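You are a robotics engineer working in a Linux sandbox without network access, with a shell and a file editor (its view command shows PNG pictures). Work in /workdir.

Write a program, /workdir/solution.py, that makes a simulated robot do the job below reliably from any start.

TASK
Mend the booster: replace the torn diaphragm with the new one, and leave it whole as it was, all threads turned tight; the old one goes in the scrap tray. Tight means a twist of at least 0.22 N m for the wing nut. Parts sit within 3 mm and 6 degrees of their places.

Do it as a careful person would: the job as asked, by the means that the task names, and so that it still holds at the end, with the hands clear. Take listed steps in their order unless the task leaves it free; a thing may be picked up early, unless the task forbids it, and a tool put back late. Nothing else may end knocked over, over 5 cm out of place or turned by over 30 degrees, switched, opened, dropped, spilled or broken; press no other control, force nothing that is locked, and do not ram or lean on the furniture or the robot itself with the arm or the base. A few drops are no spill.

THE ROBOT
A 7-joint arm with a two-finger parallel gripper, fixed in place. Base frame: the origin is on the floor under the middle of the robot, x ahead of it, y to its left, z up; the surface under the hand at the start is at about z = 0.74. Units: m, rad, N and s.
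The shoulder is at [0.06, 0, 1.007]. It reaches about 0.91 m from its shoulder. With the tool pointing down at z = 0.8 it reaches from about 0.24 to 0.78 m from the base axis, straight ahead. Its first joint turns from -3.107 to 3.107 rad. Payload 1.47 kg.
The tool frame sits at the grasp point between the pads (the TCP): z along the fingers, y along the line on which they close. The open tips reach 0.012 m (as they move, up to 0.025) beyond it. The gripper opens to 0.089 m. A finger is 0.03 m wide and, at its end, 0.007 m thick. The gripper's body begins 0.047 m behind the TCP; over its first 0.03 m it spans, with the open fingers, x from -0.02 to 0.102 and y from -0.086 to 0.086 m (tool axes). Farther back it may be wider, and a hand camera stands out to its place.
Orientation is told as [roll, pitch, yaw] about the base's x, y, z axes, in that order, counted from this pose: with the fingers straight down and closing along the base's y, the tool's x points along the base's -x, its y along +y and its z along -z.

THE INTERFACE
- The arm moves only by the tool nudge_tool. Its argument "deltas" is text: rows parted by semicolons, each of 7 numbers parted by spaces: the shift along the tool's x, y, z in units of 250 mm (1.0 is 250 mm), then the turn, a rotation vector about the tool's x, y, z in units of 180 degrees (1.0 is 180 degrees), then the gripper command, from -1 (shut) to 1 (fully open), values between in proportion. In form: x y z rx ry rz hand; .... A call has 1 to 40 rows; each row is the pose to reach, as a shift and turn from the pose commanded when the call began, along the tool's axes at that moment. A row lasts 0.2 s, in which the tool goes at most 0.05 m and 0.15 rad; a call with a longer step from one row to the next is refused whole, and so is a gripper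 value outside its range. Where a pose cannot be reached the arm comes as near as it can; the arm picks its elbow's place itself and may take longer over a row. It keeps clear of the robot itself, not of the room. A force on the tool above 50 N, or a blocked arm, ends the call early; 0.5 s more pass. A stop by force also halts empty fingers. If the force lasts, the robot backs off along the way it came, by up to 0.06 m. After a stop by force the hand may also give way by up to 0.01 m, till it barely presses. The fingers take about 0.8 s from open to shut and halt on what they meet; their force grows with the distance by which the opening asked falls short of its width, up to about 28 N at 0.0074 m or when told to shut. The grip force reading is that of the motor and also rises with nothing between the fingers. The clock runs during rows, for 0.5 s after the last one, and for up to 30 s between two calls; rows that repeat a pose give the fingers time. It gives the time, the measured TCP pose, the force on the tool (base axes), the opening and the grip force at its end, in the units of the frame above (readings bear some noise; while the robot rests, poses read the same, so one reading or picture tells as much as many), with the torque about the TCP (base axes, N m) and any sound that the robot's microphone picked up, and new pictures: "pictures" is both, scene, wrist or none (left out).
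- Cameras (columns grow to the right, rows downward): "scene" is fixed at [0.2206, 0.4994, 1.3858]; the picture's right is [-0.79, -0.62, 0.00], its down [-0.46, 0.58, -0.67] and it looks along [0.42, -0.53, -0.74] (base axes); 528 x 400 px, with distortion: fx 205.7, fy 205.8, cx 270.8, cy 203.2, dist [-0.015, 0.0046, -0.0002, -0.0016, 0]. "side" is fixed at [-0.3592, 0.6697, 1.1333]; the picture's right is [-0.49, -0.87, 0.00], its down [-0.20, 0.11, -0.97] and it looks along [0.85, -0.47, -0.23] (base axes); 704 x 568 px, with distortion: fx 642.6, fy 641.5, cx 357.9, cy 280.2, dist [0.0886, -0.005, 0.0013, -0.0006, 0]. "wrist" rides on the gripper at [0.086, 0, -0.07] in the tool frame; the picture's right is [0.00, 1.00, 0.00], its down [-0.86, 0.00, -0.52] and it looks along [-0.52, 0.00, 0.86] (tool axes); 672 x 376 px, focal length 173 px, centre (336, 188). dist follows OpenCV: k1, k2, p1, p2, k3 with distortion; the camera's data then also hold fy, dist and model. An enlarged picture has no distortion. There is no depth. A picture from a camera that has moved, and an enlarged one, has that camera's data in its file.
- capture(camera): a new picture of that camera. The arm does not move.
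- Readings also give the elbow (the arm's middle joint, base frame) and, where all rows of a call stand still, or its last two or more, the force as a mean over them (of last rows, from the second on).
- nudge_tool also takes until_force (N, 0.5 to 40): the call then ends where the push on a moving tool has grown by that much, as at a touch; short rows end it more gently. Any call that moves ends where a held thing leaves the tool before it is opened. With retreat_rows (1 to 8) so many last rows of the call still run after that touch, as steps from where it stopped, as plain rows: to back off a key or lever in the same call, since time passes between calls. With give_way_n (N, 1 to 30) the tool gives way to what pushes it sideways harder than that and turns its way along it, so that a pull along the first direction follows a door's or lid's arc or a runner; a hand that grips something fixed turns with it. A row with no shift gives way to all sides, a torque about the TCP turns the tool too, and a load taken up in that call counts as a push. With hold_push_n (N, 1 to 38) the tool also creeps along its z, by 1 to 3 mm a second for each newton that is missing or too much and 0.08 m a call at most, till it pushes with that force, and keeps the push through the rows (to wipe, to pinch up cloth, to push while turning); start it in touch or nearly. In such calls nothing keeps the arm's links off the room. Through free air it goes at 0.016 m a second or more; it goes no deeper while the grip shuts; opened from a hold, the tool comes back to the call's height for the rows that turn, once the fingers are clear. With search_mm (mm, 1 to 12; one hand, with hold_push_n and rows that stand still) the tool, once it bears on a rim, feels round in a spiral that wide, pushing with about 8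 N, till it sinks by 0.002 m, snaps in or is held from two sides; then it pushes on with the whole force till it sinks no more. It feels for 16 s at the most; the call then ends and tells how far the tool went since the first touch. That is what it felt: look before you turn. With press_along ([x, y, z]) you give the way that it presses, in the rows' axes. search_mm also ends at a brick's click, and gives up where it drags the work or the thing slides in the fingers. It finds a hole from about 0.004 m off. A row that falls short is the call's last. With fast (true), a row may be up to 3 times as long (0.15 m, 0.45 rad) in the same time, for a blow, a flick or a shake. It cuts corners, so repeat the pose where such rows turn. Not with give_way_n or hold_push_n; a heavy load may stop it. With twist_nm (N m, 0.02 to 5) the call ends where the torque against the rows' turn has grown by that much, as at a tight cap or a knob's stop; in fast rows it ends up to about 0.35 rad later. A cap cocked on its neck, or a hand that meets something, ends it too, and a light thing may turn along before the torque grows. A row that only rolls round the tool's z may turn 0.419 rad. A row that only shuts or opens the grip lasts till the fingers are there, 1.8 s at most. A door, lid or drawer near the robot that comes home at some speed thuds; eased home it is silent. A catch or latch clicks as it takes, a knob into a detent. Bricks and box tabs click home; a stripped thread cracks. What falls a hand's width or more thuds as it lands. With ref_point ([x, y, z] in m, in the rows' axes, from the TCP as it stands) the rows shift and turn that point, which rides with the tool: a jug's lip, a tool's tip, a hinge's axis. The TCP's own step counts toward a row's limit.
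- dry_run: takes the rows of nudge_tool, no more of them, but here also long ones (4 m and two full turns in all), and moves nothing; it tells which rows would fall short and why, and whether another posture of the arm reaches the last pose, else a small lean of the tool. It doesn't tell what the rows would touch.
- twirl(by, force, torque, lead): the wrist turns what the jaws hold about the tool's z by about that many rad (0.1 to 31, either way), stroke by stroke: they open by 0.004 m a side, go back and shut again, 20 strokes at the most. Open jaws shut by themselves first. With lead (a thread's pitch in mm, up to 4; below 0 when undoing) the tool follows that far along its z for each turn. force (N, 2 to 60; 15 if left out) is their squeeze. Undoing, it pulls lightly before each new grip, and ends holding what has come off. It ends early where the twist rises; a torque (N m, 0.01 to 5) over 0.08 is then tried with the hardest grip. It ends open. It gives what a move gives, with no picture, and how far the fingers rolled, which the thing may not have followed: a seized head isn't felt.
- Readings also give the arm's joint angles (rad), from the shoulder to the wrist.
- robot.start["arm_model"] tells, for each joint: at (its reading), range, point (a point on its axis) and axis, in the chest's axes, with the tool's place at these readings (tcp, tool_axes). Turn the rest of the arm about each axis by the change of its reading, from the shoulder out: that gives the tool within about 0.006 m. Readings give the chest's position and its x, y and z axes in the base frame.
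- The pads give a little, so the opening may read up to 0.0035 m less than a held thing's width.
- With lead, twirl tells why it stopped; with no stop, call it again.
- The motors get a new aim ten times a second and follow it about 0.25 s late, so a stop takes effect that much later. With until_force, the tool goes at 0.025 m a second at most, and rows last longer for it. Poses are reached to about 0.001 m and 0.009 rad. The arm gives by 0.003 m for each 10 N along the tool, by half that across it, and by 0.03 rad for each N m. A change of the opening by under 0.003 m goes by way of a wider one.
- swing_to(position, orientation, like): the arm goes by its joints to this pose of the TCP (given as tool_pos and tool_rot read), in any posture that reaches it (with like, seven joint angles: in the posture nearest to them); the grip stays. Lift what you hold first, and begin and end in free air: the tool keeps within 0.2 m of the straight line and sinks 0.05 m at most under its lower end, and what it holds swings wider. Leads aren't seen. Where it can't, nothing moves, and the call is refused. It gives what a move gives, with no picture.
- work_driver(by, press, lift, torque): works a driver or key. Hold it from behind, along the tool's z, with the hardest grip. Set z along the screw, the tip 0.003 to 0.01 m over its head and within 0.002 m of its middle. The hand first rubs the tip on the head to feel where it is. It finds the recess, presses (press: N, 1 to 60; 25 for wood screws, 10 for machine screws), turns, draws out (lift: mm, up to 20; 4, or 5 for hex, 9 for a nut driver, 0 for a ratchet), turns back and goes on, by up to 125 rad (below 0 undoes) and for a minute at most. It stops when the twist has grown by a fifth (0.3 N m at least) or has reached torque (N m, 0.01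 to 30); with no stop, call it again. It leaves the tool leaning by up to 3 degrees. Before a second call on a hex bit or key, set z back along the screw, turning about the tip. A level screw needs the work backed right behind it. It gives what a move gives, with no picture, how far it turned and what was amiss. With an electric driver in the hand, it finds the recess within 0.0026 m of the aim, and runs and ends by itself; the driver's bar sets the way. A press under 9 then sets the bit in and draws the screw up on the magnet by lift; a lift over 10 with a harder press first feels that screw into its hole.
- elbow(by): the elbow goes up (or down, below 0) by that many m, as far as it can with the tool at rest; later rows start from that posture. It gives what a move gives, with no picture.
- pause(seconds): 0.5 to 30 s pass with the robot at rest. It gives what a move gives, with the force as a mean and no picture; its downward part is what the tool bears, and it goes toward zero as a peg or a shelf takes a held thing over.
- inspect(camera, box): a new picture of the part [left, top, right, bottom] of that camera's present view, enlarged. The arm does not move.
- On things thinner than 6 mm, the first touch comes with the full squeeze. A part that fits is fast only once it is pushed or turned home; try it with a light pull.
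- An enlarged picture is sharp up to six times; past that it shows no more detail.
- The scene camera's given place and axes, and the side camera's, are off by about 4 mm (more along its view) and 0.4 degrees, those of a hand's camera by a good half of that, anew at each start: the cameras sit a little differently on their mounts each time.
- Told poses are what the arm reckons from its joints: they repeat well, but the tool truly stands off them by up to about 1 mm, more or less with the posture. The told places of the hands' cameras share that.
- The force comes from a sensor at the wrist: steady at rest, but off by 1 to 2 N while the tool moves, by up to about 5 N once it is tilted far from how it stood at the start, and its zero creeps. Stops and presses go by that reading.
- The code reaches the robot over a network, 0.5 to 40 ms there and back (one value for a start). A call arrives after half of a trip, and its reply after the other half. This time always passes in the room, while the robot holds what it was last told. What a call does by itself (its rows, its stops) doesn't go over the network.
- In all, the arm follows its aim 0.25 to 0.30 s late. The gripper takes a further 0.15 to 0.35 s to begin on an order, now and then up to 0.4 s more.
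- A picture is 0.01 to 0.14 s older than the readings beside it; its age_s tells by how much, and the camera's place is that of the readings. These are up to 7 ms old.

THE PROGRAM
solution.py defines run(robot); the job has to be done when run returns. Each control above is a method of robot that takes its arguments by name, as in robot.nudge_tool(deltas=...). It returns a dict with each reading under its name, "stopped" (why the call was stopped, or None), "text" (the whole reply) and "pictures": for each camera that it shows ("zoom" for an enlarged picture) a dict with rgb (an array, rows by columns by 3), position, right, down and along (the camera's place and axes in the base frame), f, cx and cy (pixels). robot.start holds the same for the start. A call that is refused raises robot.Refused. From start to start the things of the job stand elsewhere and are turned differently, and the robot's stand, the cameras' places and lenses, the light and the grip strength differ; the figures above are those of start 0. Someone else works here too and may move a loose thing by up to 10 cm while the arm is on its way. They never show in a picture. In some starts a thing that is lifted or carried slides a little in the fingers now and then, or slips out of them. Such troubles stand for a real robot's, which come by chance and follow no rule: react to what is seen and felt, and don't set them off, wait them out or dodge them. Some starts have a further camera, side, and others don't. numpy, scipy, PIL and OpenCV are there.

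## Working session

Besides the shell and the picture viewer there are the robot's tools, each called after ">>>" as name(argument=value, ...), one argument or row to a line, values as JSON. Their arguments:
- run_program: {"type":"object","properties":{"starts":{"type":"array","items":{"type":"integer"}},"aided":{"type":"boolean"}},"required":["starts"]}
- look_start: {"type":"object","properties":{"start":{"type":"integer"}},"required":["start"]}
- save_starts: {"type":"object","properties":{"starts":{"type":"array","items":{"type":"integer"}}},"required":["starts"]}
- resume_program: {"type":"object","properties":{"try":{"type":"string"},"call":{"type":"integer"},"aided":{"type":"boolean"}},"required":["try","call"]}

Start 0 reads:
time: 0.0
tool_pos: [0.3905, 0.0176, 1.1463]
tool_rot: [0.002, 0.002, 0.002]
force: [0.0, 0.0, 0.0]
wrist_torque: [0.0, 0.0, 0.0]
opening: 0.0888
finger_force: 0.1
joint angles: [1.192, -0.702, -0.689, 1.93, -0.431, 1.768, -2.604]
elbow: [0.033, -0.1591, 1.257]
chest position: [-0.0, 0.0001, 1.0069]
chest axes: [[1.0, 0.0002, 0.0], [-0.0002, 1.0, 0.0], [0.0, 0.0, 1.0]]
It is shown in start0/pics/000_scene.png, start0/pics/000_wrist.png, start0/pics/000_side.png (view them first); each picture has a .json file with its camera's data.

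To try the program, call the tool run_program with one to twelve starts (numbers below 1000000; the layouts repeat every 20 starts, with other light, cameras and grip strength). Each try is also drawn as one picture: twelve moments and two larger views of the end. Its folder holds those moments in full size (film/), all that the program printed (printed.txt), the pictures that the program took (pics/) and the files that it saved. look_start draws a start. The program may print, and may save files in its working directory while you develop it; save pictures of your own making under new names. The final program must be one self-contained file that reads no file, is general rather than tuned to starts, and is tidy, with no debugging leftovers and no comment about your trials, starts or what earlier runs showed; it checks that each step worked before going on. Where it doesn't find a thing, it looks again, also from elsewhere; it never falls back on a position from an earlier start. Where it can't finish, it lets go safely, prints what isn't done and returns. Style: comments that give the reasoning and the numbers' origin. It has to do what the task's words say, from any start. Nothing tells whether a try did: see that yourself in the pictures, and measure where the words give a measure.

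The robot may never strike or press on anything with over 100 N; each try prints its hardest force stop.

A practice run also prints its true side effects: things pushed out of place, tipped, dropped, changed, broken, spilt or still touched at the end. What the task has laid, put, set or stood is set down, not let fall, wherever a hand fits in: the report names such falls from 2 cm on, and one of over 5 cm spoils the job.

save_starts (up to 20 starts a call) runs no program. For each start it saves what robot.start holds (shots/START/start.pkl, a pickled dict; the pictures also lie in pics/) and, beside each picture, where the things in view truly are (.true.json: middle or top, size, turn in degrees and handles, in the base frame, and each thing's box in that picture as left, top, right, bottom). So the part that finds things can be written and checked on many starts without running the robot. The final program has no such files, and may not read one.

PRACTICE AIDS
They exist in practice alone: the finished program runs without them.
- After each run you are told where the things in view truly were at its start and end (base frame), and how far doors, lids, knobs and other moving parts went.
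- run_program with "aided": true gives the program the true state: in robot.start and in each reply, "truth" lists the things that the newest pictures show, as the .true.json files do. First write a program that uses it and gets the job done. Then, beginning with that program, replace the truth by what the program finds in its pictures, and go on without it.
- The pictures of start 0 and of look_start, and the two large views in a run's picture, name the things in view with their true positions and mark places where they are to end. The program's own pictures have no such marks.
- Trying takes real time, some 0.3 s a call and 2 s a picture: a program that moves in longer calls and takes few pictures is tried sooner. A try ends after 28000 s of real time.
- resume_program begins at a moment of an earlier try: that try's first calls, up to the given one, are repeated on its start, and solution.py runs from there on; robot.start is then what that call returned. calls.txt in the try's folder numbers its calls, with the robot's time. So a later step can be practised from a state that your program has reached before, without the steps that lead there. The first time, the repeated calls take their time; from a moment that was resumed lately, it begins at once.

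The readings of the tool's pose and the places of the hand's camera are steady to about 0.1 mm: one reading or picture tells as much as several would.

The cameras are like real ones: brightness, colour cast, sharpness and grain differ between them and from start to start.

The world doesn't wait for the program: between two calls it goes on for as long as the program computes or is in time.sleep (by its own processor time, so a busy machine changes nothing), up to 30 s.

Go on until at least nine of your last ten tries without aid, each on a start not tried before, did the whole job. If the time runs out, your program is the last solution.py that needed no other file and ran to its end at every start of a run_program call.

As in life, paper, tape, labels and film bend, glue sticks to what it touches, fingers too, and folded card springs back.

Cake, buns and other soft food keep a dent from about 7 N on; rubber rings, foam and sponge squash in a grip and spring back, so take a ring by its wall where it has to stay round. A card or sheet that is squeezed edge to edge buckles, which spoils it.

```bash
cd /workdir; ls -laR . | head -50; for f in start0/pics/*.json; do echo $f; cat $f; echo; done; nproc; free -g; python3 -V
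```

```text
.:
total 16
drwxr-xr-x  4 agent agent 4096 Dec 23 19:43 .
drwxr-xr-x 22 root  root  4096 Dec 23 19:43 ..
drwxr-xr-x  2 agent agent 4096 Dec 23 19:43 pics
drwxr-xr-x  3 agent agent 4096 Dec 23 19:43 start0

./pics:
total 8
drwxr-xr-x 2 agent agent 4096 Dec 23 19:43 .
drwxr-xr-x 4 agent agent 4096 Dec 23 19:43 ..

./start0:
total 12
drwxr-xr-x 3 agent agent 4096 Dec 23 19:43 .
drwxr-xr-x 4 agent agent 4096 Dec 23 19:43 ..
drwxr-xr-x 2 agent agent 4096 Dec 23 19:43 pics

./start0/pics:
total 1104
drwxr-xr-x 2 agent agent   4096 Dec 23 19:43 .
drwxr-xr-x 3 agent agent   4096 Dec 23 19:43 ..
-rw-r--r-- 1 agent agent    278 Jan  1  1970 000_scene.json
-rw-r--r-- 1 agent agent 290876 Jan  1  1970 000_scene.png
-rw-r--r-- 1 agent agent    277 Jan  1  1970 000_side.json
-rw-r--r-- 1 agent agent 458002 Jan  1  1970 000_side.png
-rw-r--r-- 1 agent agent    195 Jan  1  1970 000_wrist.json
-rw-r--r-- 1 agent agent 356278 Jan  1  1970 000_wrist.png
start0/pics/000_scene.json
{"position": [0.2206, 0.4994, 1.3858], "right": [-0.7855, -0.6189, 0.0], "down": [-0.4571, 0.5801, -0.6742], "along": [0.4173, -0.5296, -0.7385], "f": 205.7, "cx": 270.8, "cy": 203.2, "fy": 205.8, "dist": [-0.015, 0.0046, -0.0002, -0.0016, 0], "model": "radial", "age_s": 0.124}
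start0/pics/000_side.json
{"position": [-0.3592, 0.6697, 1.1333], "right": [-0.4873, -0.8732, 0.0], "down": [-0.2041, 0.1139, -0.9723], "along": [0.8491, -0.4738, -0.2337], "f": 642.6, "cx": 357.9, "cy": 280.2, "fy": 641.5, "dist": [0.0886, -0.005, 0.0013, -0.0006, 0], "model": "radial", "age_s": 0.11}
start0/pics/000_wrist.json
{"position": [0.3051, 0.0186, 1.2168], "right": [-0.0022, 1.0, 0.0014], "down": [0.8568, 0.0013, 0.5156], "along": [0.5156, 0.0023, -0.8568], "f": 173.0, "cx": 336.0, "cy": 188.0, "age_s": 0.119}
2
               total        used        free      shared  buff/cache   available
Mem:               3           0           3           0           0           3
Swap:              0           0           0
Python 3.13.15
```

View /workdir/start0/pics/000_scene.png

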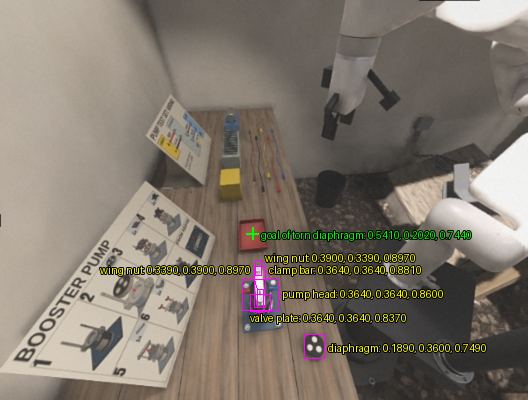

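View /workdir/start0/pics/000_wrist.png

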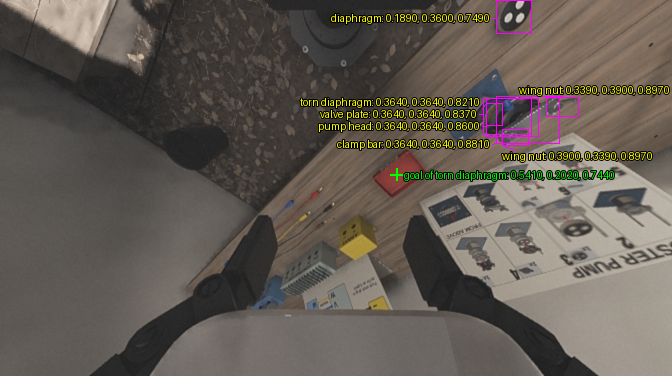

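View /workdir/start0/pics/000_side.png

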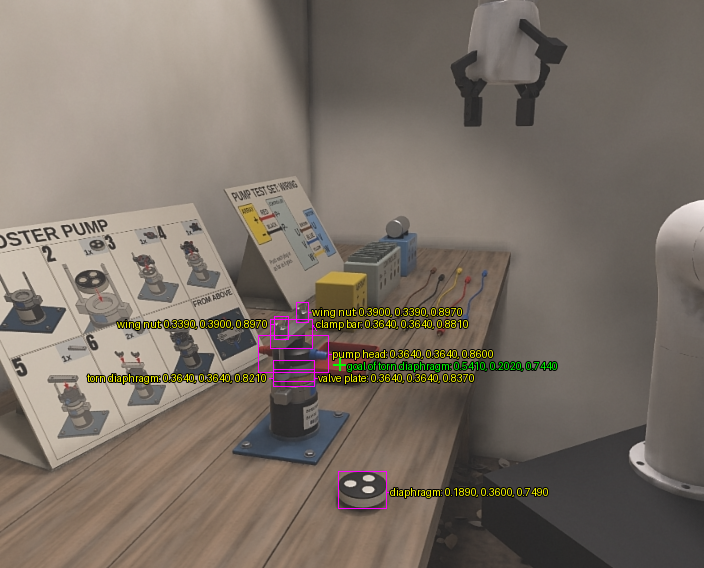

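>>> save_starts(
  starts=[0,1,2,3,4,5,6,7,8,9,10,11,12,13,14,15,16,17,18,19],
)

```text
shots/0: start.pkl, pics/000_scene.true.json, pics/000_wrist.true.json, pics/000_side.true.json
shots/1: start.pkl, pics/000_scene.true.json, pics/000_wrist.true.json, pics/000_side.true.json
shots/2: start.pkl, pics/000_scene.true.json, pics/000_wrist.true.json, pics/000_side.true.json
shots/3: start.pkl, pics/000_scene.true.json, pics/000_wrist.true.json, pics/000_side.true.json
shots/4: start.pkl, pics/000_scene.true.json, pics/000_wrist.true.json, pics/000_side.true.json
shots/5: start.pkl, pics/000_scene.true.json, pics/000_wrist.true.json, pics/000_side.true.json
shots/6: start.pkl, pics/000_scene.true.json, pics/000_wrist.true.json, pics/000_side.true.json
shots/7: start.pkl, pics/000_scene.true.json, pics/000_wrist.true.json, pics/000_side.true.json
shots/8: start.pkl, pics/000_scene.true.json, pics/000_wrist.true.json, pics/000_side.true.json
shots/9: start.pkl, pics/000_scene.true.json, pics/000_wrist.true.json, pics/000_side.true.json
shots/10: start.pkl, pics/000_scene.true.json, pics/000_wrist.true.json, pics/000_side.true.json
shots/11: start.pkl, pics/000_scene.true.json, pics/000_wrist.true.json, pics/000_side.true.json
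shots/12: start.pkl, pics/000_scene.true.json, pics/000_wrist.true.json, pics/000_side.true.json
shots/13: start.pkl, pics/000_scene.true.json, pics/000_wrist.true.json, pics/000_side.true.json
shots/14: start.pkl, pics/000_scene.true.json, pics/000_wrist.true.json, pics/000_side.true.json
shots/15: start.pkl, pics/000_scene.true.json, pics/000_wrist.true.json, pics/000_side.true.json
shots/16: start.pkl, pics/000_scene.true.json, pics/000_wrist.true.json, pics/000_side.true.json
shots/17: start.pkl, pics/000_scene.true.json, pics/000_wrist.true.json, pics/000_side.true.json
shots/18: start.pkl, pics/000_scene.true.json, pics/000_wrist.true.json, pics/000_side.true.json
shots/19: start.pkl, pics/000_scene.true.json, pics/000_wrist.true.json, pics/000_side.true.json
```

```bash
cd /workdir; ls shots/0 shots/0/pics; cat shots/0/pics/*.true.json; python3 -c "
import pickle
d=pickle.load(open('shots/0/start.pkl','rb'))
for k,v in d.items():
    if k=='pictures':
        for c,p in v.items(): print(c,{a:(b if a!='rgb' else b.shape) for a,b in p.items()})
    else: print(k,repr(v))
"
```

```text
shots/0:
pics
start.pkl

shots/0/pics:
000_scene.json
000_scene.png
000_scene.true.json
000_side.json
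000_side.png
000_side.true.json
000_wrist.json
000_wrist.png
000_wrist.true.json
{"time_s": 0.0, "things": [{"name": "diaphragm", "centre": [0.189, 0.36, 0.749], "size": [0.052, 0.052, 0.018], "yaw": 89.0, "tilt": 0, "foot_top_z": [0.74, 0.758], "box": [304, 334, 324, 358]}, {"name": "valve plate", "centre": [0.364, 0.364, 0.837], "size": [0.089, 0.052, 0.014], "yaw": -45.0, "tilt": 0, "foot_top_z": [0.83, 0.844], "box": [250, 294, 270, 311]}, {"name": "pump head", "centre": [0.364, 0.364, 0.86], "size": [0.089, 0.092, 0.032], "yaw": -45.0, "tilt": 0, "foot_top_z": [0.844, 0.876], "box": [242, 279, 278, 310]}, {"name": "clamp bar", "centre": [0.364, 0.364, 0.881], "size": [0.094, 0.02, 0.01], "yaw": -45.0, "tilt": 0, "foot_top_z": [0.876, 0.886], "box": [254, 266, 265, 307]}, {"name": "wing nut", "centre": [0.339, 0.39, 0.897], "size": [0.036, 0.015, 0.022], "yaw": -45.0, "tilt": 0, "foot_top_z": [0.886, 0.908], "box": [257, 289, 263, 307]}, {"name": "wing nut", "centre": [0.39, 0.339, 0.897], "size": [0.036, 0.015, 0.022], "yaw": -45.0, "tilt": 0, "foot_top_z": [0.886, 0.908], "box": [255, 260, 261, 275]}, {"name": "torn diaphragm", "centre": [0.364, 0.364, 0.821], "size": [0.052, 0.052, 0.018], "yaw": -45.0, "tilt": 0, "foot_top_z": [0.812, 0.83]}, {"name": "scrap", "top": [0.541, 0.202, 0.744], "size": [0.124, 0.094], "yaw": -45.0}]}{"time_s": 0.0, "things": [{"name": "diaphragm", "centre": [0.189, 0.36, 0.749], "size": [0.052, 0.052, 0.018], "yaw": 89.0, "tilt": 0, "foot_top_z": [0.74, 0.758], "box": [338, 471, 386, 508]}, {"name": "valve plate", "centre": [0.364, 0.364, 0.837], "size": [0.089, 0.052, 0.014], "yaw": -45.0, "tilt": 0, "foot_top_z": [0.83, 0.844], "box": [273, 360, 314, 381]}, {"name": "pump head", "centre": [0.364, 0.364, 0.86], "size": [0.089, 0.092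, 0.032], "yaw": -45.0, "tilt": 0, "foot_top_z": [0.844, 0.876], "box": [258, 335, 328, 372]}, {"name": "clamp bar", "centre": [0.364, 0.364, 0.881], "size": [0.094, 0.02, 0.01], "yaw": -45.0, "tilt": 0, "foot_top_z": [0.876, 0.886], "box": [270, 319, 312, 348]}, {"name": "wing nut", "centre": [0.339, 0.39, 0.897], "size": [0.036, 0.015, 0.022], "yaw": -45.0, "tilt": 0, "foot_top_z": [0.886, 0.908], "box": [274, 316, 288, 339]}, {"name": "wing nut", "centre": [0.39, 0.339, 0.897], "size": [0.036, 0.015, 0.022], "yaw": -45.0, "tilt": 0, "foot_top_z": [0.886, 0.908], "box": [296, 302, 308, 322]}, {"name": "torn diaphragm", "centre": [0.364, 0.364, 0.821], "size": [0.052, 0.052, 0.018], "yaw": -45.0, "tilt": 0, "foot_top_z": [0.812, 0.83], "box": [273, 369, 314, 386]}, {"name": "scrap", "top": [0.541, 0.202, 0.744], "size": [0.124, 0.094], "yaw": -45.0}]}{"time_s": 0.0, "things": [{"name": "diaphragm", "centre": [0.189, 0.36, 0.749], "size": [0.052, 0.052, 0.018], "yaw": 89.0, "tilt": 0, "foot_top_z": [0.74, 0.758], "box": [496, 0, 531, 33]}, {"name": "valve plate", "centre": [0.364, 0.364, 0.837], "size": [0.089, 0.052, 0.014], "yaw": -45.0, "tilt": 0, "foot_top_z": [0.83, 0.844], "box": [483, 98, 531, 134]}, {"name": "pump head", "centre": [0.364, 0.364, 0.86], "size": [0.089, 0.092, 0.032], "yaw": -45.0, "tilt": 0, "foot_top_z": [0.844, 0.876], "box": [486, 98, 538, 136]}, {"name": "clamp bar", "centre": [0.364, 0.364, 0.881], "size": [0.094, 0.02, 0.01], "yaw": -45.0, "tilt": 0, "foot_top_z": [0.876, 0.886], "box": [496, 96, 559, 143]}, {"name": "wing nut", "centre": [0.339, 0.39, 0.897], "size": [0.036, 0.015, 0.022], "yaw": -45.0, "tilt": 0, "foot_top_z": [0.886, 0.908], "box": [546, 97, 578, 116]}, {"name": "wing nut", "centre": [0.39, 0.339, 0.897], "size": [0.036,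 0.015, 0.022], "yaw": -45.0, "tilt": 0, "foot_top_z": [0.886, 0.908], "box": [502, 129, 528, 145]}, {"name": "torn diaphragm", "centre": [0.364, 0.364, 0.821], "size": [0.052, 0.052, 0.018], "yaw": -45.0, "tilt": 0, "foot_top_z": [0.812, 0.83], "box": [486, 103, 502, 125]}, {"name": "scrap", "top": [0.541, 0.202, 0.744], "size": [0.124, 0.094], "yaw": -45.0}]}stopped None
text 'time: 0.0\ntool_pos: [0.3905, 0.0176, 1.1463]\ntool_rot: [0.002, 0.002, 0.002]\nforce: [0.0, 0.0, 0.0]\nwrist_torque: [0.0, 0.0, 0.0]\nopening: 0.0888\nfinger_force: 0.1\njoint angles: [1.192, -0.702, -0.689, 1.93, -0.431, 1.768, -2.604]\nelbow: [0.033, -0.1591, 1.257]\nchest position: [-0.0, 0.0001, 1.0069]\nchest axes: [[1.0, 0.0002, 0.0], [-0.0002, 1.0, 0.0], [0.0, 0.0, 1.0]]'
time 0.0
tool_pos [0.3905, 0.0176, 1.1463]
tool_rot [0.002, 0.002, 0.002]
force [0.0, 0.0, 0.0]
wrist_torque [0.0, 0.0, 0.0]
opening 0.0888
finger_force 0.1
joint angles [1.192, -0.702, -0.689, 1.93, -0.431, 1.768, -2.604]
elbow [0.033, -0.1591, 1.257]
chest position [-0.0, 0.0001, 1.0069]
chest axes [[1.0, 0.0002, 0.0], [-0.0002, 1.0, 0.0], [0.0, 0.0, 1.0]]
scene {'position': array([0.2206, 0.4994, 1.3858]), 'right': array([-0.7855, -0.6189,  0.    ]), 'down': array([-0.4571,  0.5801, -0.6742]), 'along': array([ 0.4173, -0.5296, -0.7385]), 'f': 205.7, 'cx': 270.8, 'cy': 203.2, 'fy': 205.8, 'dist': array([-0.015 ,  0.0046, -0.0002, -0.0016,  0.    ]), 'model': 'radial', 'age_s': 0.124, 'rgb': (400, 528, 3)}
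wrist {'position': array([0.3051, 0.0186, 1.2168]), 'right': array([-0.0022,  1.    ,  0.0014]), 'down': array([0.8568, 0.0013, 0.5156]), 'along': array([ 0.5156,  0.0023, -0.8568]), 'f': 173.0, 'cx': 336.0, 'cy': 188.0, 'age_s': 0.119, 'rgb': (376, 672, 3)}
side {'position': array([-0.3592,  0.6697,  1.1333]), 'right': array([-0.4873, -0.8732,  0.    ]), 'down': array([-0.2041,  0.1139, -0.9723]), 'along': array([ 0.8491, -0.4738, -0.2337]), 'f': 642.6, 'cx': 357.9, 'cy': 280.2, 'fy': 641.5, 'dist': array([ 0.0886, -0.005 ,  0.0013, -0.0006,  0.    ]), 'model': 'radial', 'age_s': 0.11, 'rgb': (568, 704, 3)}
arm_model {'at': [1.19206, -0.70075, -0.6901, 1.93103, -0.4304, 1.76872, -2.60351], 'range': [[-3.05433, 3.05433], [-2.02458, 2.05949], [-3.05433, 3.05433], [-0.05236, 3.15905], [-3.05433, 3.05433], [-1.65806, 3.10669], [-3.05433, 3.05433]], 'point': [[0.06, 0.0, 0.0], [0.06, 0.0, 0.0], [-0.0099, -0.1755, 0.224], [0.0326, -0.1591, 0.2501], [0.3257, -0.0216, 0.3862], [0.3257, -0.0216, 0.3862], [0.3908, 0.0175, 0.2891]], 'axis': [[0.0, 0.0, 1.0], [-0.9291, 0.3697, 0.0], [-0.2384, -0.5991, 0.7644], [-0.5366, 0.7373, 0.4105], [0.8416, 0.5034, 0.1959], [-0.5136, 0.858, 0.0015], [-0.0015, 0.0009, -1.0]], 'slides': [False, False, False, False, False, False, False], 'tcp': [0.3905, 0.0176, 0.1393], 'tool_axes': [[-1.0, -0.0012, 0.0015], [-0.0012, 1.0, 0.0009], [-0.0015, 0.0009, -1.0]]}
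```

```bash
cd /workdir; python3 -c "
import pickle,json,glob
for s in range(20):
    d=pickle.load(open(f'shots/{s}/start.pkl','rb'))
    print('==',s,d['tool_pos'],d['tool_rot'],d['joint angles'],{c:(p['rgb'].shape[:2],p['f'],p['position'].round(2).tolist()) for c,p in d['pictures'].items()}, d['chest position'])
    th={}
    for f in glob.glob(f'shots/{s}/pics/*.true.json'):
        for t in json.load(open(f))['things']:
            th[(t['name'],tuple(t.get('centre',t.get('top'))))]=t
    for k,t in sorted(th.items()): print('   ',k,t['size'],t['yaw'])
"
```

```text
== 0 [0.3905, 0.0176, 1.1463] [0.002, 0.002, 0.002] [1.192, -0.702, -0.689, 1.93, -0.431, 1.768, -2.604] {'scene': ((400, 528), 205.7, [0.22, 0.5, 1.39]), 'wrist': ((376, 672), 173.0, [0.31, 0.02, 1.22]), 'side': ((568, 704), 642.6, [-0.36, 0.67, 1.13])} [-0.0, 0.0001, 1.0069]
    ('clamp bar', (0.364, 0.364, 0.881)) [0.094, 0.02, 0.01] -45.0
    ('diaphragm', (0.189, 0.36, 0.749)) [0.052, 0.052, 0.018] 89.0
    ('pump head', (0.364, 0.364, 0.86)) [0.089, 0.092, 0.032] -45.0
    ('scrap', (0.541, 0.202, 0.744)) [0.124, 0.094] -45.0
    ('torn diaphragm', (0.364, 0.364, 0.821)) [0.052, 0.052, 0.018] -45.0
    ('valve plate', (0.364, 0.364, 0.837)) [0.089, 0.052, 0.014] -45.0
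    ('wing nut', (0.339, 0.39, 0.897)) [0.036, 0.015, 0.022] -45.0
    ('wing nut', (0.39, 0.339, 0.897)) [0.036, 0.015, 0.022] -45.0
== 1 [0.3976, 0.093, 1.0834] [0.0, 0.002, -0.001] [1.22, -0.609, -0.682, 2.105, -0.37, 1.536, -2.494] {'scene': ((400, 528), 204.6, [0.05, 0.65, 1.55]), 'wrist': ((376, 672), 173.0, [0.31, 0.09, 1.15]), 'side': ((568, 704), 637.2, [0.65, -0.39, 1.32])} [-0.0, 0.0002, 1.007]
    ('clamp bar', (0.435, 0.435, 0.881)) [0.094, 0.02, 0.01] -45.0
    ('diaphragm', (0.472, 0.302, 0.749)) [0.052, 0.052, 0.018] -118.0
    ('pump head', (0.435, 0.435, 0.86)) [0.089, 0.092, 0.032] -45.0
    ('scrap', (0.612, 0.272, 0.744)) [0.124, 0.094] -45.0
    ('scrap tray', (0.612, 0.272, 0.752)) [0.13, 0.1, 0.024] -45.0
    ('torn diaphragm', (0.435, 0.435, 0.821)) [0.052, 0.052, 0.018] -45.0
    ('valve plate', (0.435, 0.435, 0.837)) [0.089, 0.052, 0.014] -45.0
    ('wing nut', (0.409, 0.46, 0.897)) [0.036, 0.015, 0.022] -45.0
    ('wing nut', (0.46, 0.41, 0.897)) [0.036, 0.015, 0.022] -45.0
== 2 [0.4746, 0.245, 1.1344] [0.0, -0.002, 0.0] [0.374, 0.04, 0.166, 1.513, -0.007, 1.587, -2.602] {'scene': ((400, 528), 263.1, [0.05, 0.5, 1.55]), 'wrist': ((376, 672), 173.0, [0.39, 0.25, 1.2]), 'side': ((568, 704), 668.1, [-0.43, 0.22, 1.25])} [0.0001, -0.0, 1.007]
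    ('clamp bar', (0.399, 0.4, 0.881)) [0.094, 0.02, 0.01] -45.0
    ('diaphragm', (0.174, 0.466, 0.749)) [0.052, 0.052, 0.018] 103.0
    ('pump head', (0.399, 0.4, 0.86)) [0.089, 0.092, 0.032] -45.0
    ('scrap', (0.576, 0.237, 0.744)) [0.124, 0.094] -45.0
    ('scrap tray', (0.576, 0.237, 0.752)) [0.13, 0.1, 0.024] -45.0
    ('torn diaphragm', (0.399, 0.4, 0.821)) [0.052, 0.052, 0.018] -45.0
    ('valve plate', (0.399, 0.4, 0.837)) [0.089, 0.052, 0.014] -45.0
    ('wing nut', (0.374, 0.425, 0.897)) [0.036, 0.015, 0.022] -45.0
    ('wing nut', (0.425, 0.374, 0.897)) [0.036, 0.015, 0.022] -45.0
== 3 [0.3522, -0.301, 1.1282] [0.0, 0.0, 0.0] [-0.412, -0.192, -0.339, 1.77, -0.063, 1.552, 2.398] {'scene': ((400, 528), 244.7, [0.4, 0.65, 1.55]), 'wrist': ((376, 672), 173.0, [0.27, -0.3, 1.2]), 'side': ((568, 704), 636.6, [0.37, 0.65, 1.2])} [-0.0, 0.0, 1.0069]
    ('clamp bar', (0.565, -0.1, 0.881)) [0.094, 0.02, 0.01] -90.0
    ('diaphragm', (0.43, -0.089, 0.749)) [0.052, 0.052, 0.018] 148.0
    ('pump head', (0.565, -0.1, 0.86)) [0.089, 0.092, 0.032] -90.0
    ('scrap', (0.575, -0.34, 0.744)) [0.124, 0.094] -90.0
    ('scrap tray', (0.575, -0.34, 0.752)) [0.13, 0.1, 0.024] -90.0
    ('torn diaphragm', (0.565, -0.1, 0.821)) [0.052, 0.052, 0.018] -90.0
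    ('valve plate', (0.565, -0.1, 0.837)) [0.089, 0.052, 0.014] -90.0
    ('wing nut', (0.565, -0.136, 0.897)) [0.036, 0.015, 0.022] -90.0
    ('wing nut', (0.565, -0.064, 0.897)) [0.036, 0.015, 0.022] -90.0
== 4 [0.3801, -0.0854, 1.1161] [0.002, -0.003, -0.002] [-1.566, -0.853, 0.757, 2.023, 0.56, 1.777, 2.26] {'scene': ((400, 528), 278.9, [0.22, -0.5, 1.55]), 'wrist': ((376, 672), 173.0, [0.3, -0.09, 1.19]), 'side': ((568, 704), 753.6, [-0.13, -0.69, 1.15])} [-0.0002, 0.0001, 1.0071]
    ('clamp bar', (0.615, -0.1, 0.881)) [0.094, 0.02, 0.01] -90.0
    ('diaphragm', (0.506, -0.147, 0.749)) [0.052, 0.052, 0.018] 69.0
    ('pump head', (0.615, -0.1, 0.86)) [0.089, 0.092, 0.032] -90.0
    ('scrap', (0.625, -0.34, 0.744)) [0.124, 0.094] -90.0
    ('torn diaphragm', (0.615, -0.1, 0.821)) [0.052, 0.052, 0.018] -90.0
    ('valve plate', (0.615, -0.1, 0.837)) [0.089, 0.052, 0.014] -90.0
    ('wing nut', (0.615, -0.136, 0.897)) [0.036, 0.015, 0.022] -90.0
    ('wing nut', (0.615, -0.064, 0.897)) [0.036, 0.015, 0.022] -90.0
== 5 [0.4348, -0.0806, 1.085] [0.002, 0.0, 0.002] [-1.618, -0.763, 0.942, 1.984, 0.597, 1.653, 2.361] {'scene': ((400, 528), 242.1, [0.22, 0.5, 1.55]), 'wrist': ((376, 672), 173.0, [0.35, -0.08, 1.16]), 'side': ((568, 704), 715.7, [0.64, -0.62, 1.26])} [-0.0, 0.0001, 1.007]
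    ('clamp bar', (0.435, 0.294, 0.881)) [0.094, 0.02, 0.01] -45.0
    ('diaphragm', (0.323, 0.216, 0.749)) [0.052, 0.052, 0.018] -42.0
    ('pump head', (0.435, 0.294, 0.86)) [0.089, 0.092, 0.032] -45.0
    ('red plug', (0.684, -0.125, 0.746)) [0.014, 0.014, 0.058] 45.0
    ('scrap', (0.612, 0.131, 0.744)) [0.124, 0.094] -45.0
    ('scrap tray', (0.612, 0.131, 0.752)) [0.13, 0.1, 0.024] -45.0
    ('torn diaphragm', (0.435, 0.294, 0.821)) [0.052, 0.052, 0.018] -45.0
    ('valve plate', (0.435, 0.294, 0.837)) [0.089, 0.052, 0.014] -45.0
    ('wing nut', (0.409, 0.319, 0.897)) [0.036, 0.015, 0.022] -45.0
    ('wing nut', (0.46, 0.268, 0.897)) [0.036, 0.015, 0.022] -45.0
== 6 [0.1491, 0.3313, 1.1798] [0.0, 0.0, 0.0] [1.309, -0.38, 0.0, 1.799, 0.0, 1.721, -1.834] {'scene': ((400, 528), 232.3, [0.22, 0.5, 1.55]), 'wrist': ((376, 672), 173.0, [0.06, 0.33, 1.25]), 'side': ((568, 704), 690.6, [-0.34, 0.37, 1.17])} [0.0001, -0.0, 1.0069]
    ('clamp bar', (0.435, 0.293, 0.881)) [0.094, 0.02, 0.01] -45.0
    ('diaphragm', (0.36, 0.49, 0.749)) [0.052, 0.052, 0.018] 108.0
    ('pump head', (0.435, 0.293, 0.86)) [0.089, 0.092, 0.032] -45.0
    ('scrap', (0.612, 0.131, 0.744)) [0.124, 0.094] -45.0
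    ('torn diaphragm', (0.435, 0.293, 0.821)) [0.052, 0.052, 0.018] -45.0
    ('valve plate', (0.435, 0.293, 0.837)) [0.089, 0.052, 0.014] -45.0
    ('wing nut', (0.409, 0.319, 0.897)) [0.036, 0.015, 0.022] -45.0
    ('wing nut', (0.46, 0.268, 0.897)) [0.036, 0.015, 0.022] -45.0
== 7 [0.3641, 0.1968, 1.0862] [0.0, 0.0, 0.001] [1.018, -0.422, -0.347, 2.082, -0.141, 1.461, -2.428] {'scene': ((400, 528), 210.5, [0.4, 0.5, 1.55]), 'wrist': ((376, 672), 173.0, [0.28, 0.2, 1.16]), 'side': ((568, 704), 753.6, [-0.33, 0.33, 1.22])} [0.0001, 0.0001, 1.0071]
    ('clamp bar', (0.364, 0.364, 0.881)) [0.094, 0.02, 0.01] -45.0
    ('diaphragm', (0.439, 0.258, 0.749)) [0.052, 0.052, 0.018] -125.0
    ('leaflet', (0.597, 0.409, 0.873)) [0.42, 0.193, 0.265] -43.0
    ('pump head', (0.364, 0.364, 0.86)) [0.089, 0.092, 0.032] -45.0
    ('scrap', (0.541, 0.202, 0.744)) [0.124, 0.094] -45.0
    ('scrap tray', (0.541, 0.202, 0.752)) [0.13, 0.1, 0.024] -45.0
    ('torn diaphragm', (0.364, 0.364, 0.821)) [0.052, 0.052, 0.018] -45.0
    ('valve plate', (0.364, 0.364, 0.837)) [0.089, 0.052, 0.014] -45.0
    ('wing nut', (0.339, 0.39, 0.897)) [0.036, 0.015, 0.022] -45.0
    ('wing nut', (0.39, 0.339, 0.897)) [0.036, 0.015, 0.022] -45.0
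== 8 [0.4081, 0.0656, 1.1431] [0.0, 0.002, 0.0] [1.157, -0.541, -0.667, 1.897, -0.325, 1.682, -2.613] {'scene': ((400, 528), 228.0, [0.05, -0.5, 1.39]), 'wrist': ((376, 672), 173.0, [0.32, 0.06, 1.21]), 'side': ((568, 704), 753.6, [-0.55, 0.37, 1.29])} [-0.0, -0.0, 1.0068]
    ('clamp bar', (0.541, 0.329, 0.881)) [0.094, 0.02, 0.01] -45.0
    ('diaphragm', (0.452, 0.228, 0.749)) [0.052, 0.052, 0.018] -46.0
    ('pump head', (0.541, 0.329, 0.86)) [0.089, 0.092, 0.032] -45.0
    ('scrap', (0.718, 0.166, 0.744)) [0.124, 0.094] -45.0
    ('torn diaphragm', (0.541, 0.329, 0.821)) [0.052, 0.052, 0.018] -45.0
    ('valve plate', (0.541, 0.329, 0.837)) [0.089, 0.052, 0.014] -45.0
    ('wing nut', (0.515, 0.354, 0.897)) [0.036, 0.015, 0.022] -45.0
    ('wing nut', (0.566, 0.303, 0.897)) [0.036, 0.015, 0.022] -45.0
== 9 [0.3811, -0.0395, 1.0887] [0.007, 0.001, -0.005] [-1.396, -0.899, 0.757, 2.129, 0.581, 1.726, 2.382] {'scene': ((400, 528), 231.6, [0.22, 0.65, 1.55]), 'wrist': ((376, 672), 173.0, [0.3, -0.04, 1.16]), 'side': ((568, 704), 635.7, [-0.18, 0.72, 1.27])} [-0.0, 0.0001, 1.007]
    ('clamp bar', (0.435, 0.364, 0.881)) [0.094, 0.02, 0.01] -45.0
    ('diaphragm', (0.346, 0.274, 0.749)) [0.052, 0.052, 0.018] 4.0
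    ('pump head', (0.435, 0.364, 0.86)) [0.089, 0.092, 0.032] -45.0
    ('scrap', (0.612, 0.202, 0.744)) [0.124, 0.094] -45.0
    ('torn diaphragm', (0.435, 0.364, 0.821)) [0.052, 0.052, 0.018] -45.0
    ('valve plate', (0.435, 0.364, 0.837)) [0.089, 0.052, 0.014] -45.0
    ('wing nut', (0.409, 0.39, 0.897)) [0.036, 0.015, 0.022] -45.0
    ('wing nut', (0.46, 0.339, 0.897)) [0.036, 0.015, 0.022] -45.0
== 10 [0.3882, -0.0478, 1.098] [0.0, 0.0, 0.0] [-1.419, -0.857, 0.77, 2.082, 0.56, 1.726, 2.384] {'scene': ((400, 528), 224.6, [0.05, -0.65, 1.39]), 'wrist': ((376, 672), 173.0, [0.3, -0.05, 1.17]), 'side': ((568, 704), 722.5, [0.61, -0.54, 1.11])} [0.0001, 0.0, 1.0073]
    ('clamp bar', (0.541, 0.4, 0.881)) [0.094, 0.02, 0.01] -45.0
    ('diaphragm', (0.471, 0.557, 0.749)) [0.052, 0.052, 0.018] 54.0
    ('pump head', (0.541, 0.4, 0.86)) [0.089, 0.092, 0.032] -45.0
    ('scrap', (0.718, 0.237, 0.744)) [0.124, 0.094] -45.0
    ('torn diaphragm', (0.541, 0.4, 0.821)) [0.052, 0.052, 0.018] -45.0
    ('valve plate', (0.541, 0.4, 0.837)) [0.089, 0.052, 0.014] -45.0
    ('wing nut', (0.515, 0.425, 0.897)) [0.036, 0.015, 0.022] -45.0
    ('wing nut', (0.566, 0.374, 0.897)) [0.036, 0.015, 0.022] -45.0
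== 11 [0.0633, 0.3551, 1.0944] [0.0, 0.0, 0.0] [1.55, -0.412, 0.009, 2.077, 0.003, 1.477, -1.583] {'scene': ((400, 528), 278.6, [0.22, 0.5, 1.55]), 'wrist': ((376, 672), 173.0, [-0.02, 0.36, 1.16]), 'side': ((568, 704), 614.9, [0.55, -0.45, 1.28])} [0.0003, 0.0002, 1.007]
    ('clamp bar', (0.364, 0.364, 0.881)) [0.094, 0.02, 0.01] -45.0
    ('diaphragm', (0.243, 0.331, 0.749)) [0.052, 0.052, 0.018] -17.0
    ('pump head', (0.364, 0.364, 0.86)) [0.089, 0.092, 0.032] -45.0
    ('scrap', (0.541, 0.202, 0.744)) [0.124, 0.094] -45.0
    ('torn diaphragm', (0.364, 0.364, 0.821)) [0.052, 0.052, 0.018] -45.0
    ('valve plate', (0.364, 0.364, 0.837)) [0.089, 0.052, 0.014] -45.0
    ('wing nut', (0.339, 0.39, 0.897)) [0.036, 0.015, 0.022] -45.0
    ('wing nut', (0.39, 0.339, 0.897)) [0.036, 0.015, 0.022] -45.0
== 12 [0.3816, 0.0143, 1.0957] [0.0, 0.0, 0.004] [-1.485, -1.096, 0.775, 2.082, 0.721, 1.908, 2.356] {'scene': ((400, 528), 275.2, [0.4, 0.65, 1.39]), 'wrist': ((376, 672), 173.0, [0.3, 0.01, 1.17]), 'side': ((568, 704), 753.6, [0.7, -0.79, 1.44])} [-0.0, 0.0001, 1.0072]
    ('clamp bar', (0.541, 0.4, 0.881)) [0.094, 0.02, 0.01] -45.0
    ('diaphragm', (0.405, 0.365, 0.749)) [0.052, 0.052, 0.018] -54.0
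    ('pump head', (0.541, 0.4, 0.86)) [0.089, 0.092, 0.032] -45.0
    ('scrap', (0.718, 0.237, 0.744)) [0.124, 0.094] -45.0
    ('torn diaphragm', (0.541, 0.4, 0.821)) [0.052, 0.052, 0.018] -45.0
    ('valve plate', (0.541, 0.4, 0.837)) [0.089, 0.052, 0.014] -45.0
    ('wing nut', (0.515, 0.425, 0.897)) [0.036, 0.015, 0.022] -45.0
    ('wing nut', (0.566, 0.374, 0.897)) [0.036, 0.015, 0.022] -45.0
== 13 [0.3757, 0.0754, 1.1089] [0.0, 0.0, 0.0] [1.223, -0.703, -0.639, 2.084, -0.396, 1.649, -2.466] {'scene': ((400, 528), 229.0, [0.05, -0.5, 1.39]), 'wrist': ((376, 672), 173.0, [0.29, 0.07, 1.18]), 'side': ((568, 704), 753.6, [-0.21, -0.88, 1.26])} [-0.0001, 0.0001, 1.007]
    ('clamp bar', (0.665, 0.0, 0.881)) [0.094, 0.02, 0.01] -90.0
    ('diaphragm', (0.677, -0.102, 0.749)) [0.052, 0.052, 0.018] -157.0
    ('pump head', (0.665, 0.0, 0.86)) [0.089, 0.092, 0.032] -90.0
    ('scrap', (0.675, -0.24, 0.744)) [0.124, 0.094] -90.0
    ('torn diaphragm', (0.665, 0.0, 0.821)) [0.052, 0.052, 0.018] -90.0
    ('valve plate', (0.665, 0.0, 0.837)) [0.089, 0.052, 0.014] -90.0
    ('wing nut', (0.665, -0.036, 0.897)) [0.036, 0.015, 0.022] -90.0
    ('wing nut', (0.665, 0.036, 0.897)) [0.036, 0.015, 0.022] -90.0
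== 14 [0.3374, 0.3825, 1.1483] [0.0, 0.0, 0.0] [0.895, 0.021, 0.049, 1.496, -0.002, 1.625, -2.197] {'scene': ((400, 528), 269.3, [0.4, 0.5, 1.39]), 'wrist': ((376, 672), 173.0, [0.25, 0.38, 1.22]), 'side': ((568, 704), 593.6, [0.91, -0.38, 1.28])} [0.0002, -0.0, 1.007]
    ('clamp bar', (0.47, 0.329, 0.881)) [0.094, 0.02, 0.01] -45.0
    ('diaphragm', (0.356, 0.287, 0.749)) [0.052, 0.052, 0.018] 29.0
    ('leaflet', (0.561, 0.535, 0.873)) [0.42, 0.193, 0.265] -36.0
    ('pump head', (0.47, 0.329, 0.86)) [0.089, 0.092, 0.032] -45.0
    ('scrap', (0.647, 0.166, 0.744)) [0.124, 0.094] -45.0
    ('torn diaphragm', (0.47, 0.329, 0.821)) [0.052, 0.052, 0.018] -45.0
    ('valve plate', (0.47, 0.329, 0.837)) [0.089, 0.052, 0.014] -45.0
    ('wing nut', (0.445, 0.354, 0.897)) [0.036, 0.015, 0.022] -45.0
    ('wing nut', (0.496, 0.303, 0.897)) [0.036, 0.015, 0.022] -45.0
== 15 [0.0445, 0.4231, 1.1445] [0.0, 0.0, 0.0] [1.583, -0.152, 0.021, 1.696, 0.003, 1.599, -1.538] {'scene': ((400, 528), 213.5, [0.22, 0.65, 1.39]), 'wrist': ((376, 672), 173.0, [-0.04, 0.42, 1.21]), 'side': ((568, 704), 753.6, [0.6, -0.75, 1.32])} [-0.0001, 0.0, 1.0069]
    ('clamp bar', (0.435, 0.435, 0.881)) [0.094, 0.02, 0.01] -45.0
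    ('diaphragm', (0.575, 0.428, 0.749)) [0.052, 0.052, 0.018] 105.0
    ('pump head', (0.435, 0.435, 0.86)) [0.089, 0.092, 0.032] -45.0
    ('scrap', (0.612, 0.272, 0.744)) [0.124, 0.094] -45.0
    ('torn diaphragm', (0.435, 0.435, 0.821)) [0.052, 0.052, 0.018] -45.0
    ('valve plate', (0.435, 0.435, 0.837)) [0.089, 0.052, 0.014] -45.0
    ('wing nut', (0.409, 0.46, 0.897)) [0.036, 0.015, 0.022] -45.0
    ('wing nut', (0.46, 0.41, 0.897)) [0.036, 0.015, 0.022] -45.0
== 16 [0.4679, 0.2573, 1.1393] [0.0, 0.0, -0.002] [0.405, 0.049, 0.164, 1.489, -0.007, 1.604, -2.571] {'scene': ((400, 528), 222.8, [0.05, 0.5, 1.39]), 'wrist': ((376, 672), 173.0, [0.38, 0.26, 1.21]), 'side': ((568, 704), 620.6, [0.46, 1.0, 1.15])} [0.0, -0.0001, 1.0071]
    ('clamp bar', (0.615, 0.2, 0.881)) [0.094, 0.02, 0.01] -90.0
    ('diaphragm', (0.578, 0.42, 0.749)) [0.052, 0.052, 0.018] -88.0
    ('pump head', (0.615, 0.2, 0.86)) [0.089, 0.092, 0.032] -90.0
    ('scrap', (0.625, -0.04, 0.744)) [0.124, 0.094] -90.0
    ('torn diaphragm', (0.615, 0.2, 0.821)) [0.052, 0.052, 0.018] -90.0
    ('valve plate', (0.615, 0.2, 0.837)) [0.089, 0.052, 0.014] -90.0
    ('wing nut', (0.615, 0.164, 0.897)) [0.036, 0.015, 0.022] -90.0
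    ('wing nut', (0.615, 0.236, 0.897)) [0.036, 0.015, 0.022] -90.0
== 17 [0.1008, 0.4396, 1.1143] [-0.002, 0.0, 0.0] [1.464, -0.113, 0.012, 1.744, 0.002, 1.513, -1.665] {'scene': ((400, 528), 243.6, [0.4, -0.65, 1.55]), 'wrist': ((376, 672), 173.0, [0.02, 0.44, 1.18]), 'side': ((568, 704), 753.6, [-0.29, 1.27, 1.2])} [-0.0001, 0.0002, 1.0069]
    ('clamp bar', (0.465, 0.35, 0.881)) [0.094, 0.02, 0.01] -90.0
    ('diaphragm', (0.588, 0.432, 0.749)) [0.052, 0.052, 0.018] 153.0
    ('pump head', (0.465, 0.35, 0.86)) [0.089, 0.092, 0.032] -90.0
    ('scrap', (0.475, 0.11, 0.744)) [0.124, 0.094] -90.0
    ('torn diaphragm', (0.465, 0.35, 0.821)) [0.052, 0.052, 0.018] -90.0
    ('valve plate', (0.465, 0.35, 0.837)) [0.089, 0.052, 0.014] -90.0
    ('wing nut', (0.465, 0.314, 0.897)) [0.036, 0.015, 0.022] -90.0
    ('wing nut', (0.465, 0.386, 0.897)) [0.036, 0.015, 0.022] -90.0
== 18 [0.2214, 0.4068, 1.1745] [0.002, 0.0, 0.0] [1.176, -0.075, 0.016, 1.525, 0.002, 1.689, -1.95] {'scene': ((400, 528), 245.5, [0.4, 0.65, 1.55]), 'wrist': ((376, 672), 173.0, [0.14, 0.41, 1.25]), 'side': ((568, 704), 753.6, [0.94, -0.71, 1.15])} [0.0, -0.0001, 1.007]
    ('clamp bar', (0.435, 0.364, 0.881)) [0.094, 0.02, 0.01] -45.0
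    ('diaphragm', (0.54, 0.318, 0.749)) [0.052, 0.052, 0.018] -77.0
    ('pump head', (0.435, 0.364, 0.86)) [0.089, 0.092, 0.032] -45.0
    ('scrap', (0.612, 0.202, 0.744)) [0.124, 0.094] -45.0
    ('torn diaphragm', (0.435, 0.364, 0.821)) [0.052, 0.052, 0.018] -45.0
    ('valve plate', (0.435, 0.364, 0.837)) [0.089, 0.052, 0.014] -45.0
    ('wing nut', (0.409, 0.39, 0.897)) [0.036, 0.015, 0.022] -45.0
    ('wing nut', (0.46, 0.339, 0.897)) [0.036, 0.015, 0.022] -45.0
== 19 [0.3809, 0.101, 1.149] [0.0, 0.0, 0.0] [1.304, -0.613, -0.641, 1.918, -0.356, 1.728, -2.443] {'scene': ((400, 528), 182.6, [0.4, 0.5, 1.39]), 'wrist': ((376, 672), 173.0, [0.29, 0.1, 1.22]), 'side': ((568, 704), 684.5, [-0.34, 0.43, 1.11])} [0.0, -0.0002, 1.0071]
    ('clamp bar', (0.506, 0.364, 0.881)) [0.094, 0.02, 0.01] -45.0
    ('diaphragm', (0.332, 0.4, 0.749)) [0.052, 0.052, 0.018] 12.0
    ('pump head', (0.506, 0.364, 0.86)) [0.089, 0.092, 0.032] -45.0
    ('scrap', (0.598, 0.277, 0.744)) [0.124, 0.094] 52.0
    ('torn diaphragm', (0.506, 0.364, 0.821)) [0.052, 0.052, 0.018] -45.0
    ('valve plate', (0.506, 0.364, 0.837)) [0.089, 0.052, 0.014] -45.0
    ('wing nut', (0.48, 0.39, 0.897)) [0.036, 0.015, 0.022] -45.0
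    ('wing nut', (0.531, 0.339, 0.897)) [0.036, 0.015, 0.022] -45.0
```

```bash
cd /workdir; mkdir -p v; python3 -c "
import pickle,cv2,numpy as np
for cam,sz in (('scene',(480,360)),('wrist',(480,270)),('side',(480,380))):
  ims=[]
  for s in range(20):
    d=pickle.load(open(f'shots/{s}/start.pkl','rb'))
    im=cv2.resize(d['pictures'][cam]['rgb'],sz,interpolation=cv2.INTER_AREA).copy()
    cv2.putText(im,str(s),(5,25),0,0.9,(255,255,0),2)
    ims.append(im)
  cv2.imwrite(f'v/{cam}.png',np.vstack([np.hstack(ims[i*4:i*4+4]) for i in range(5)])[:,:,::-1])
"
```

```text
(no output)
```

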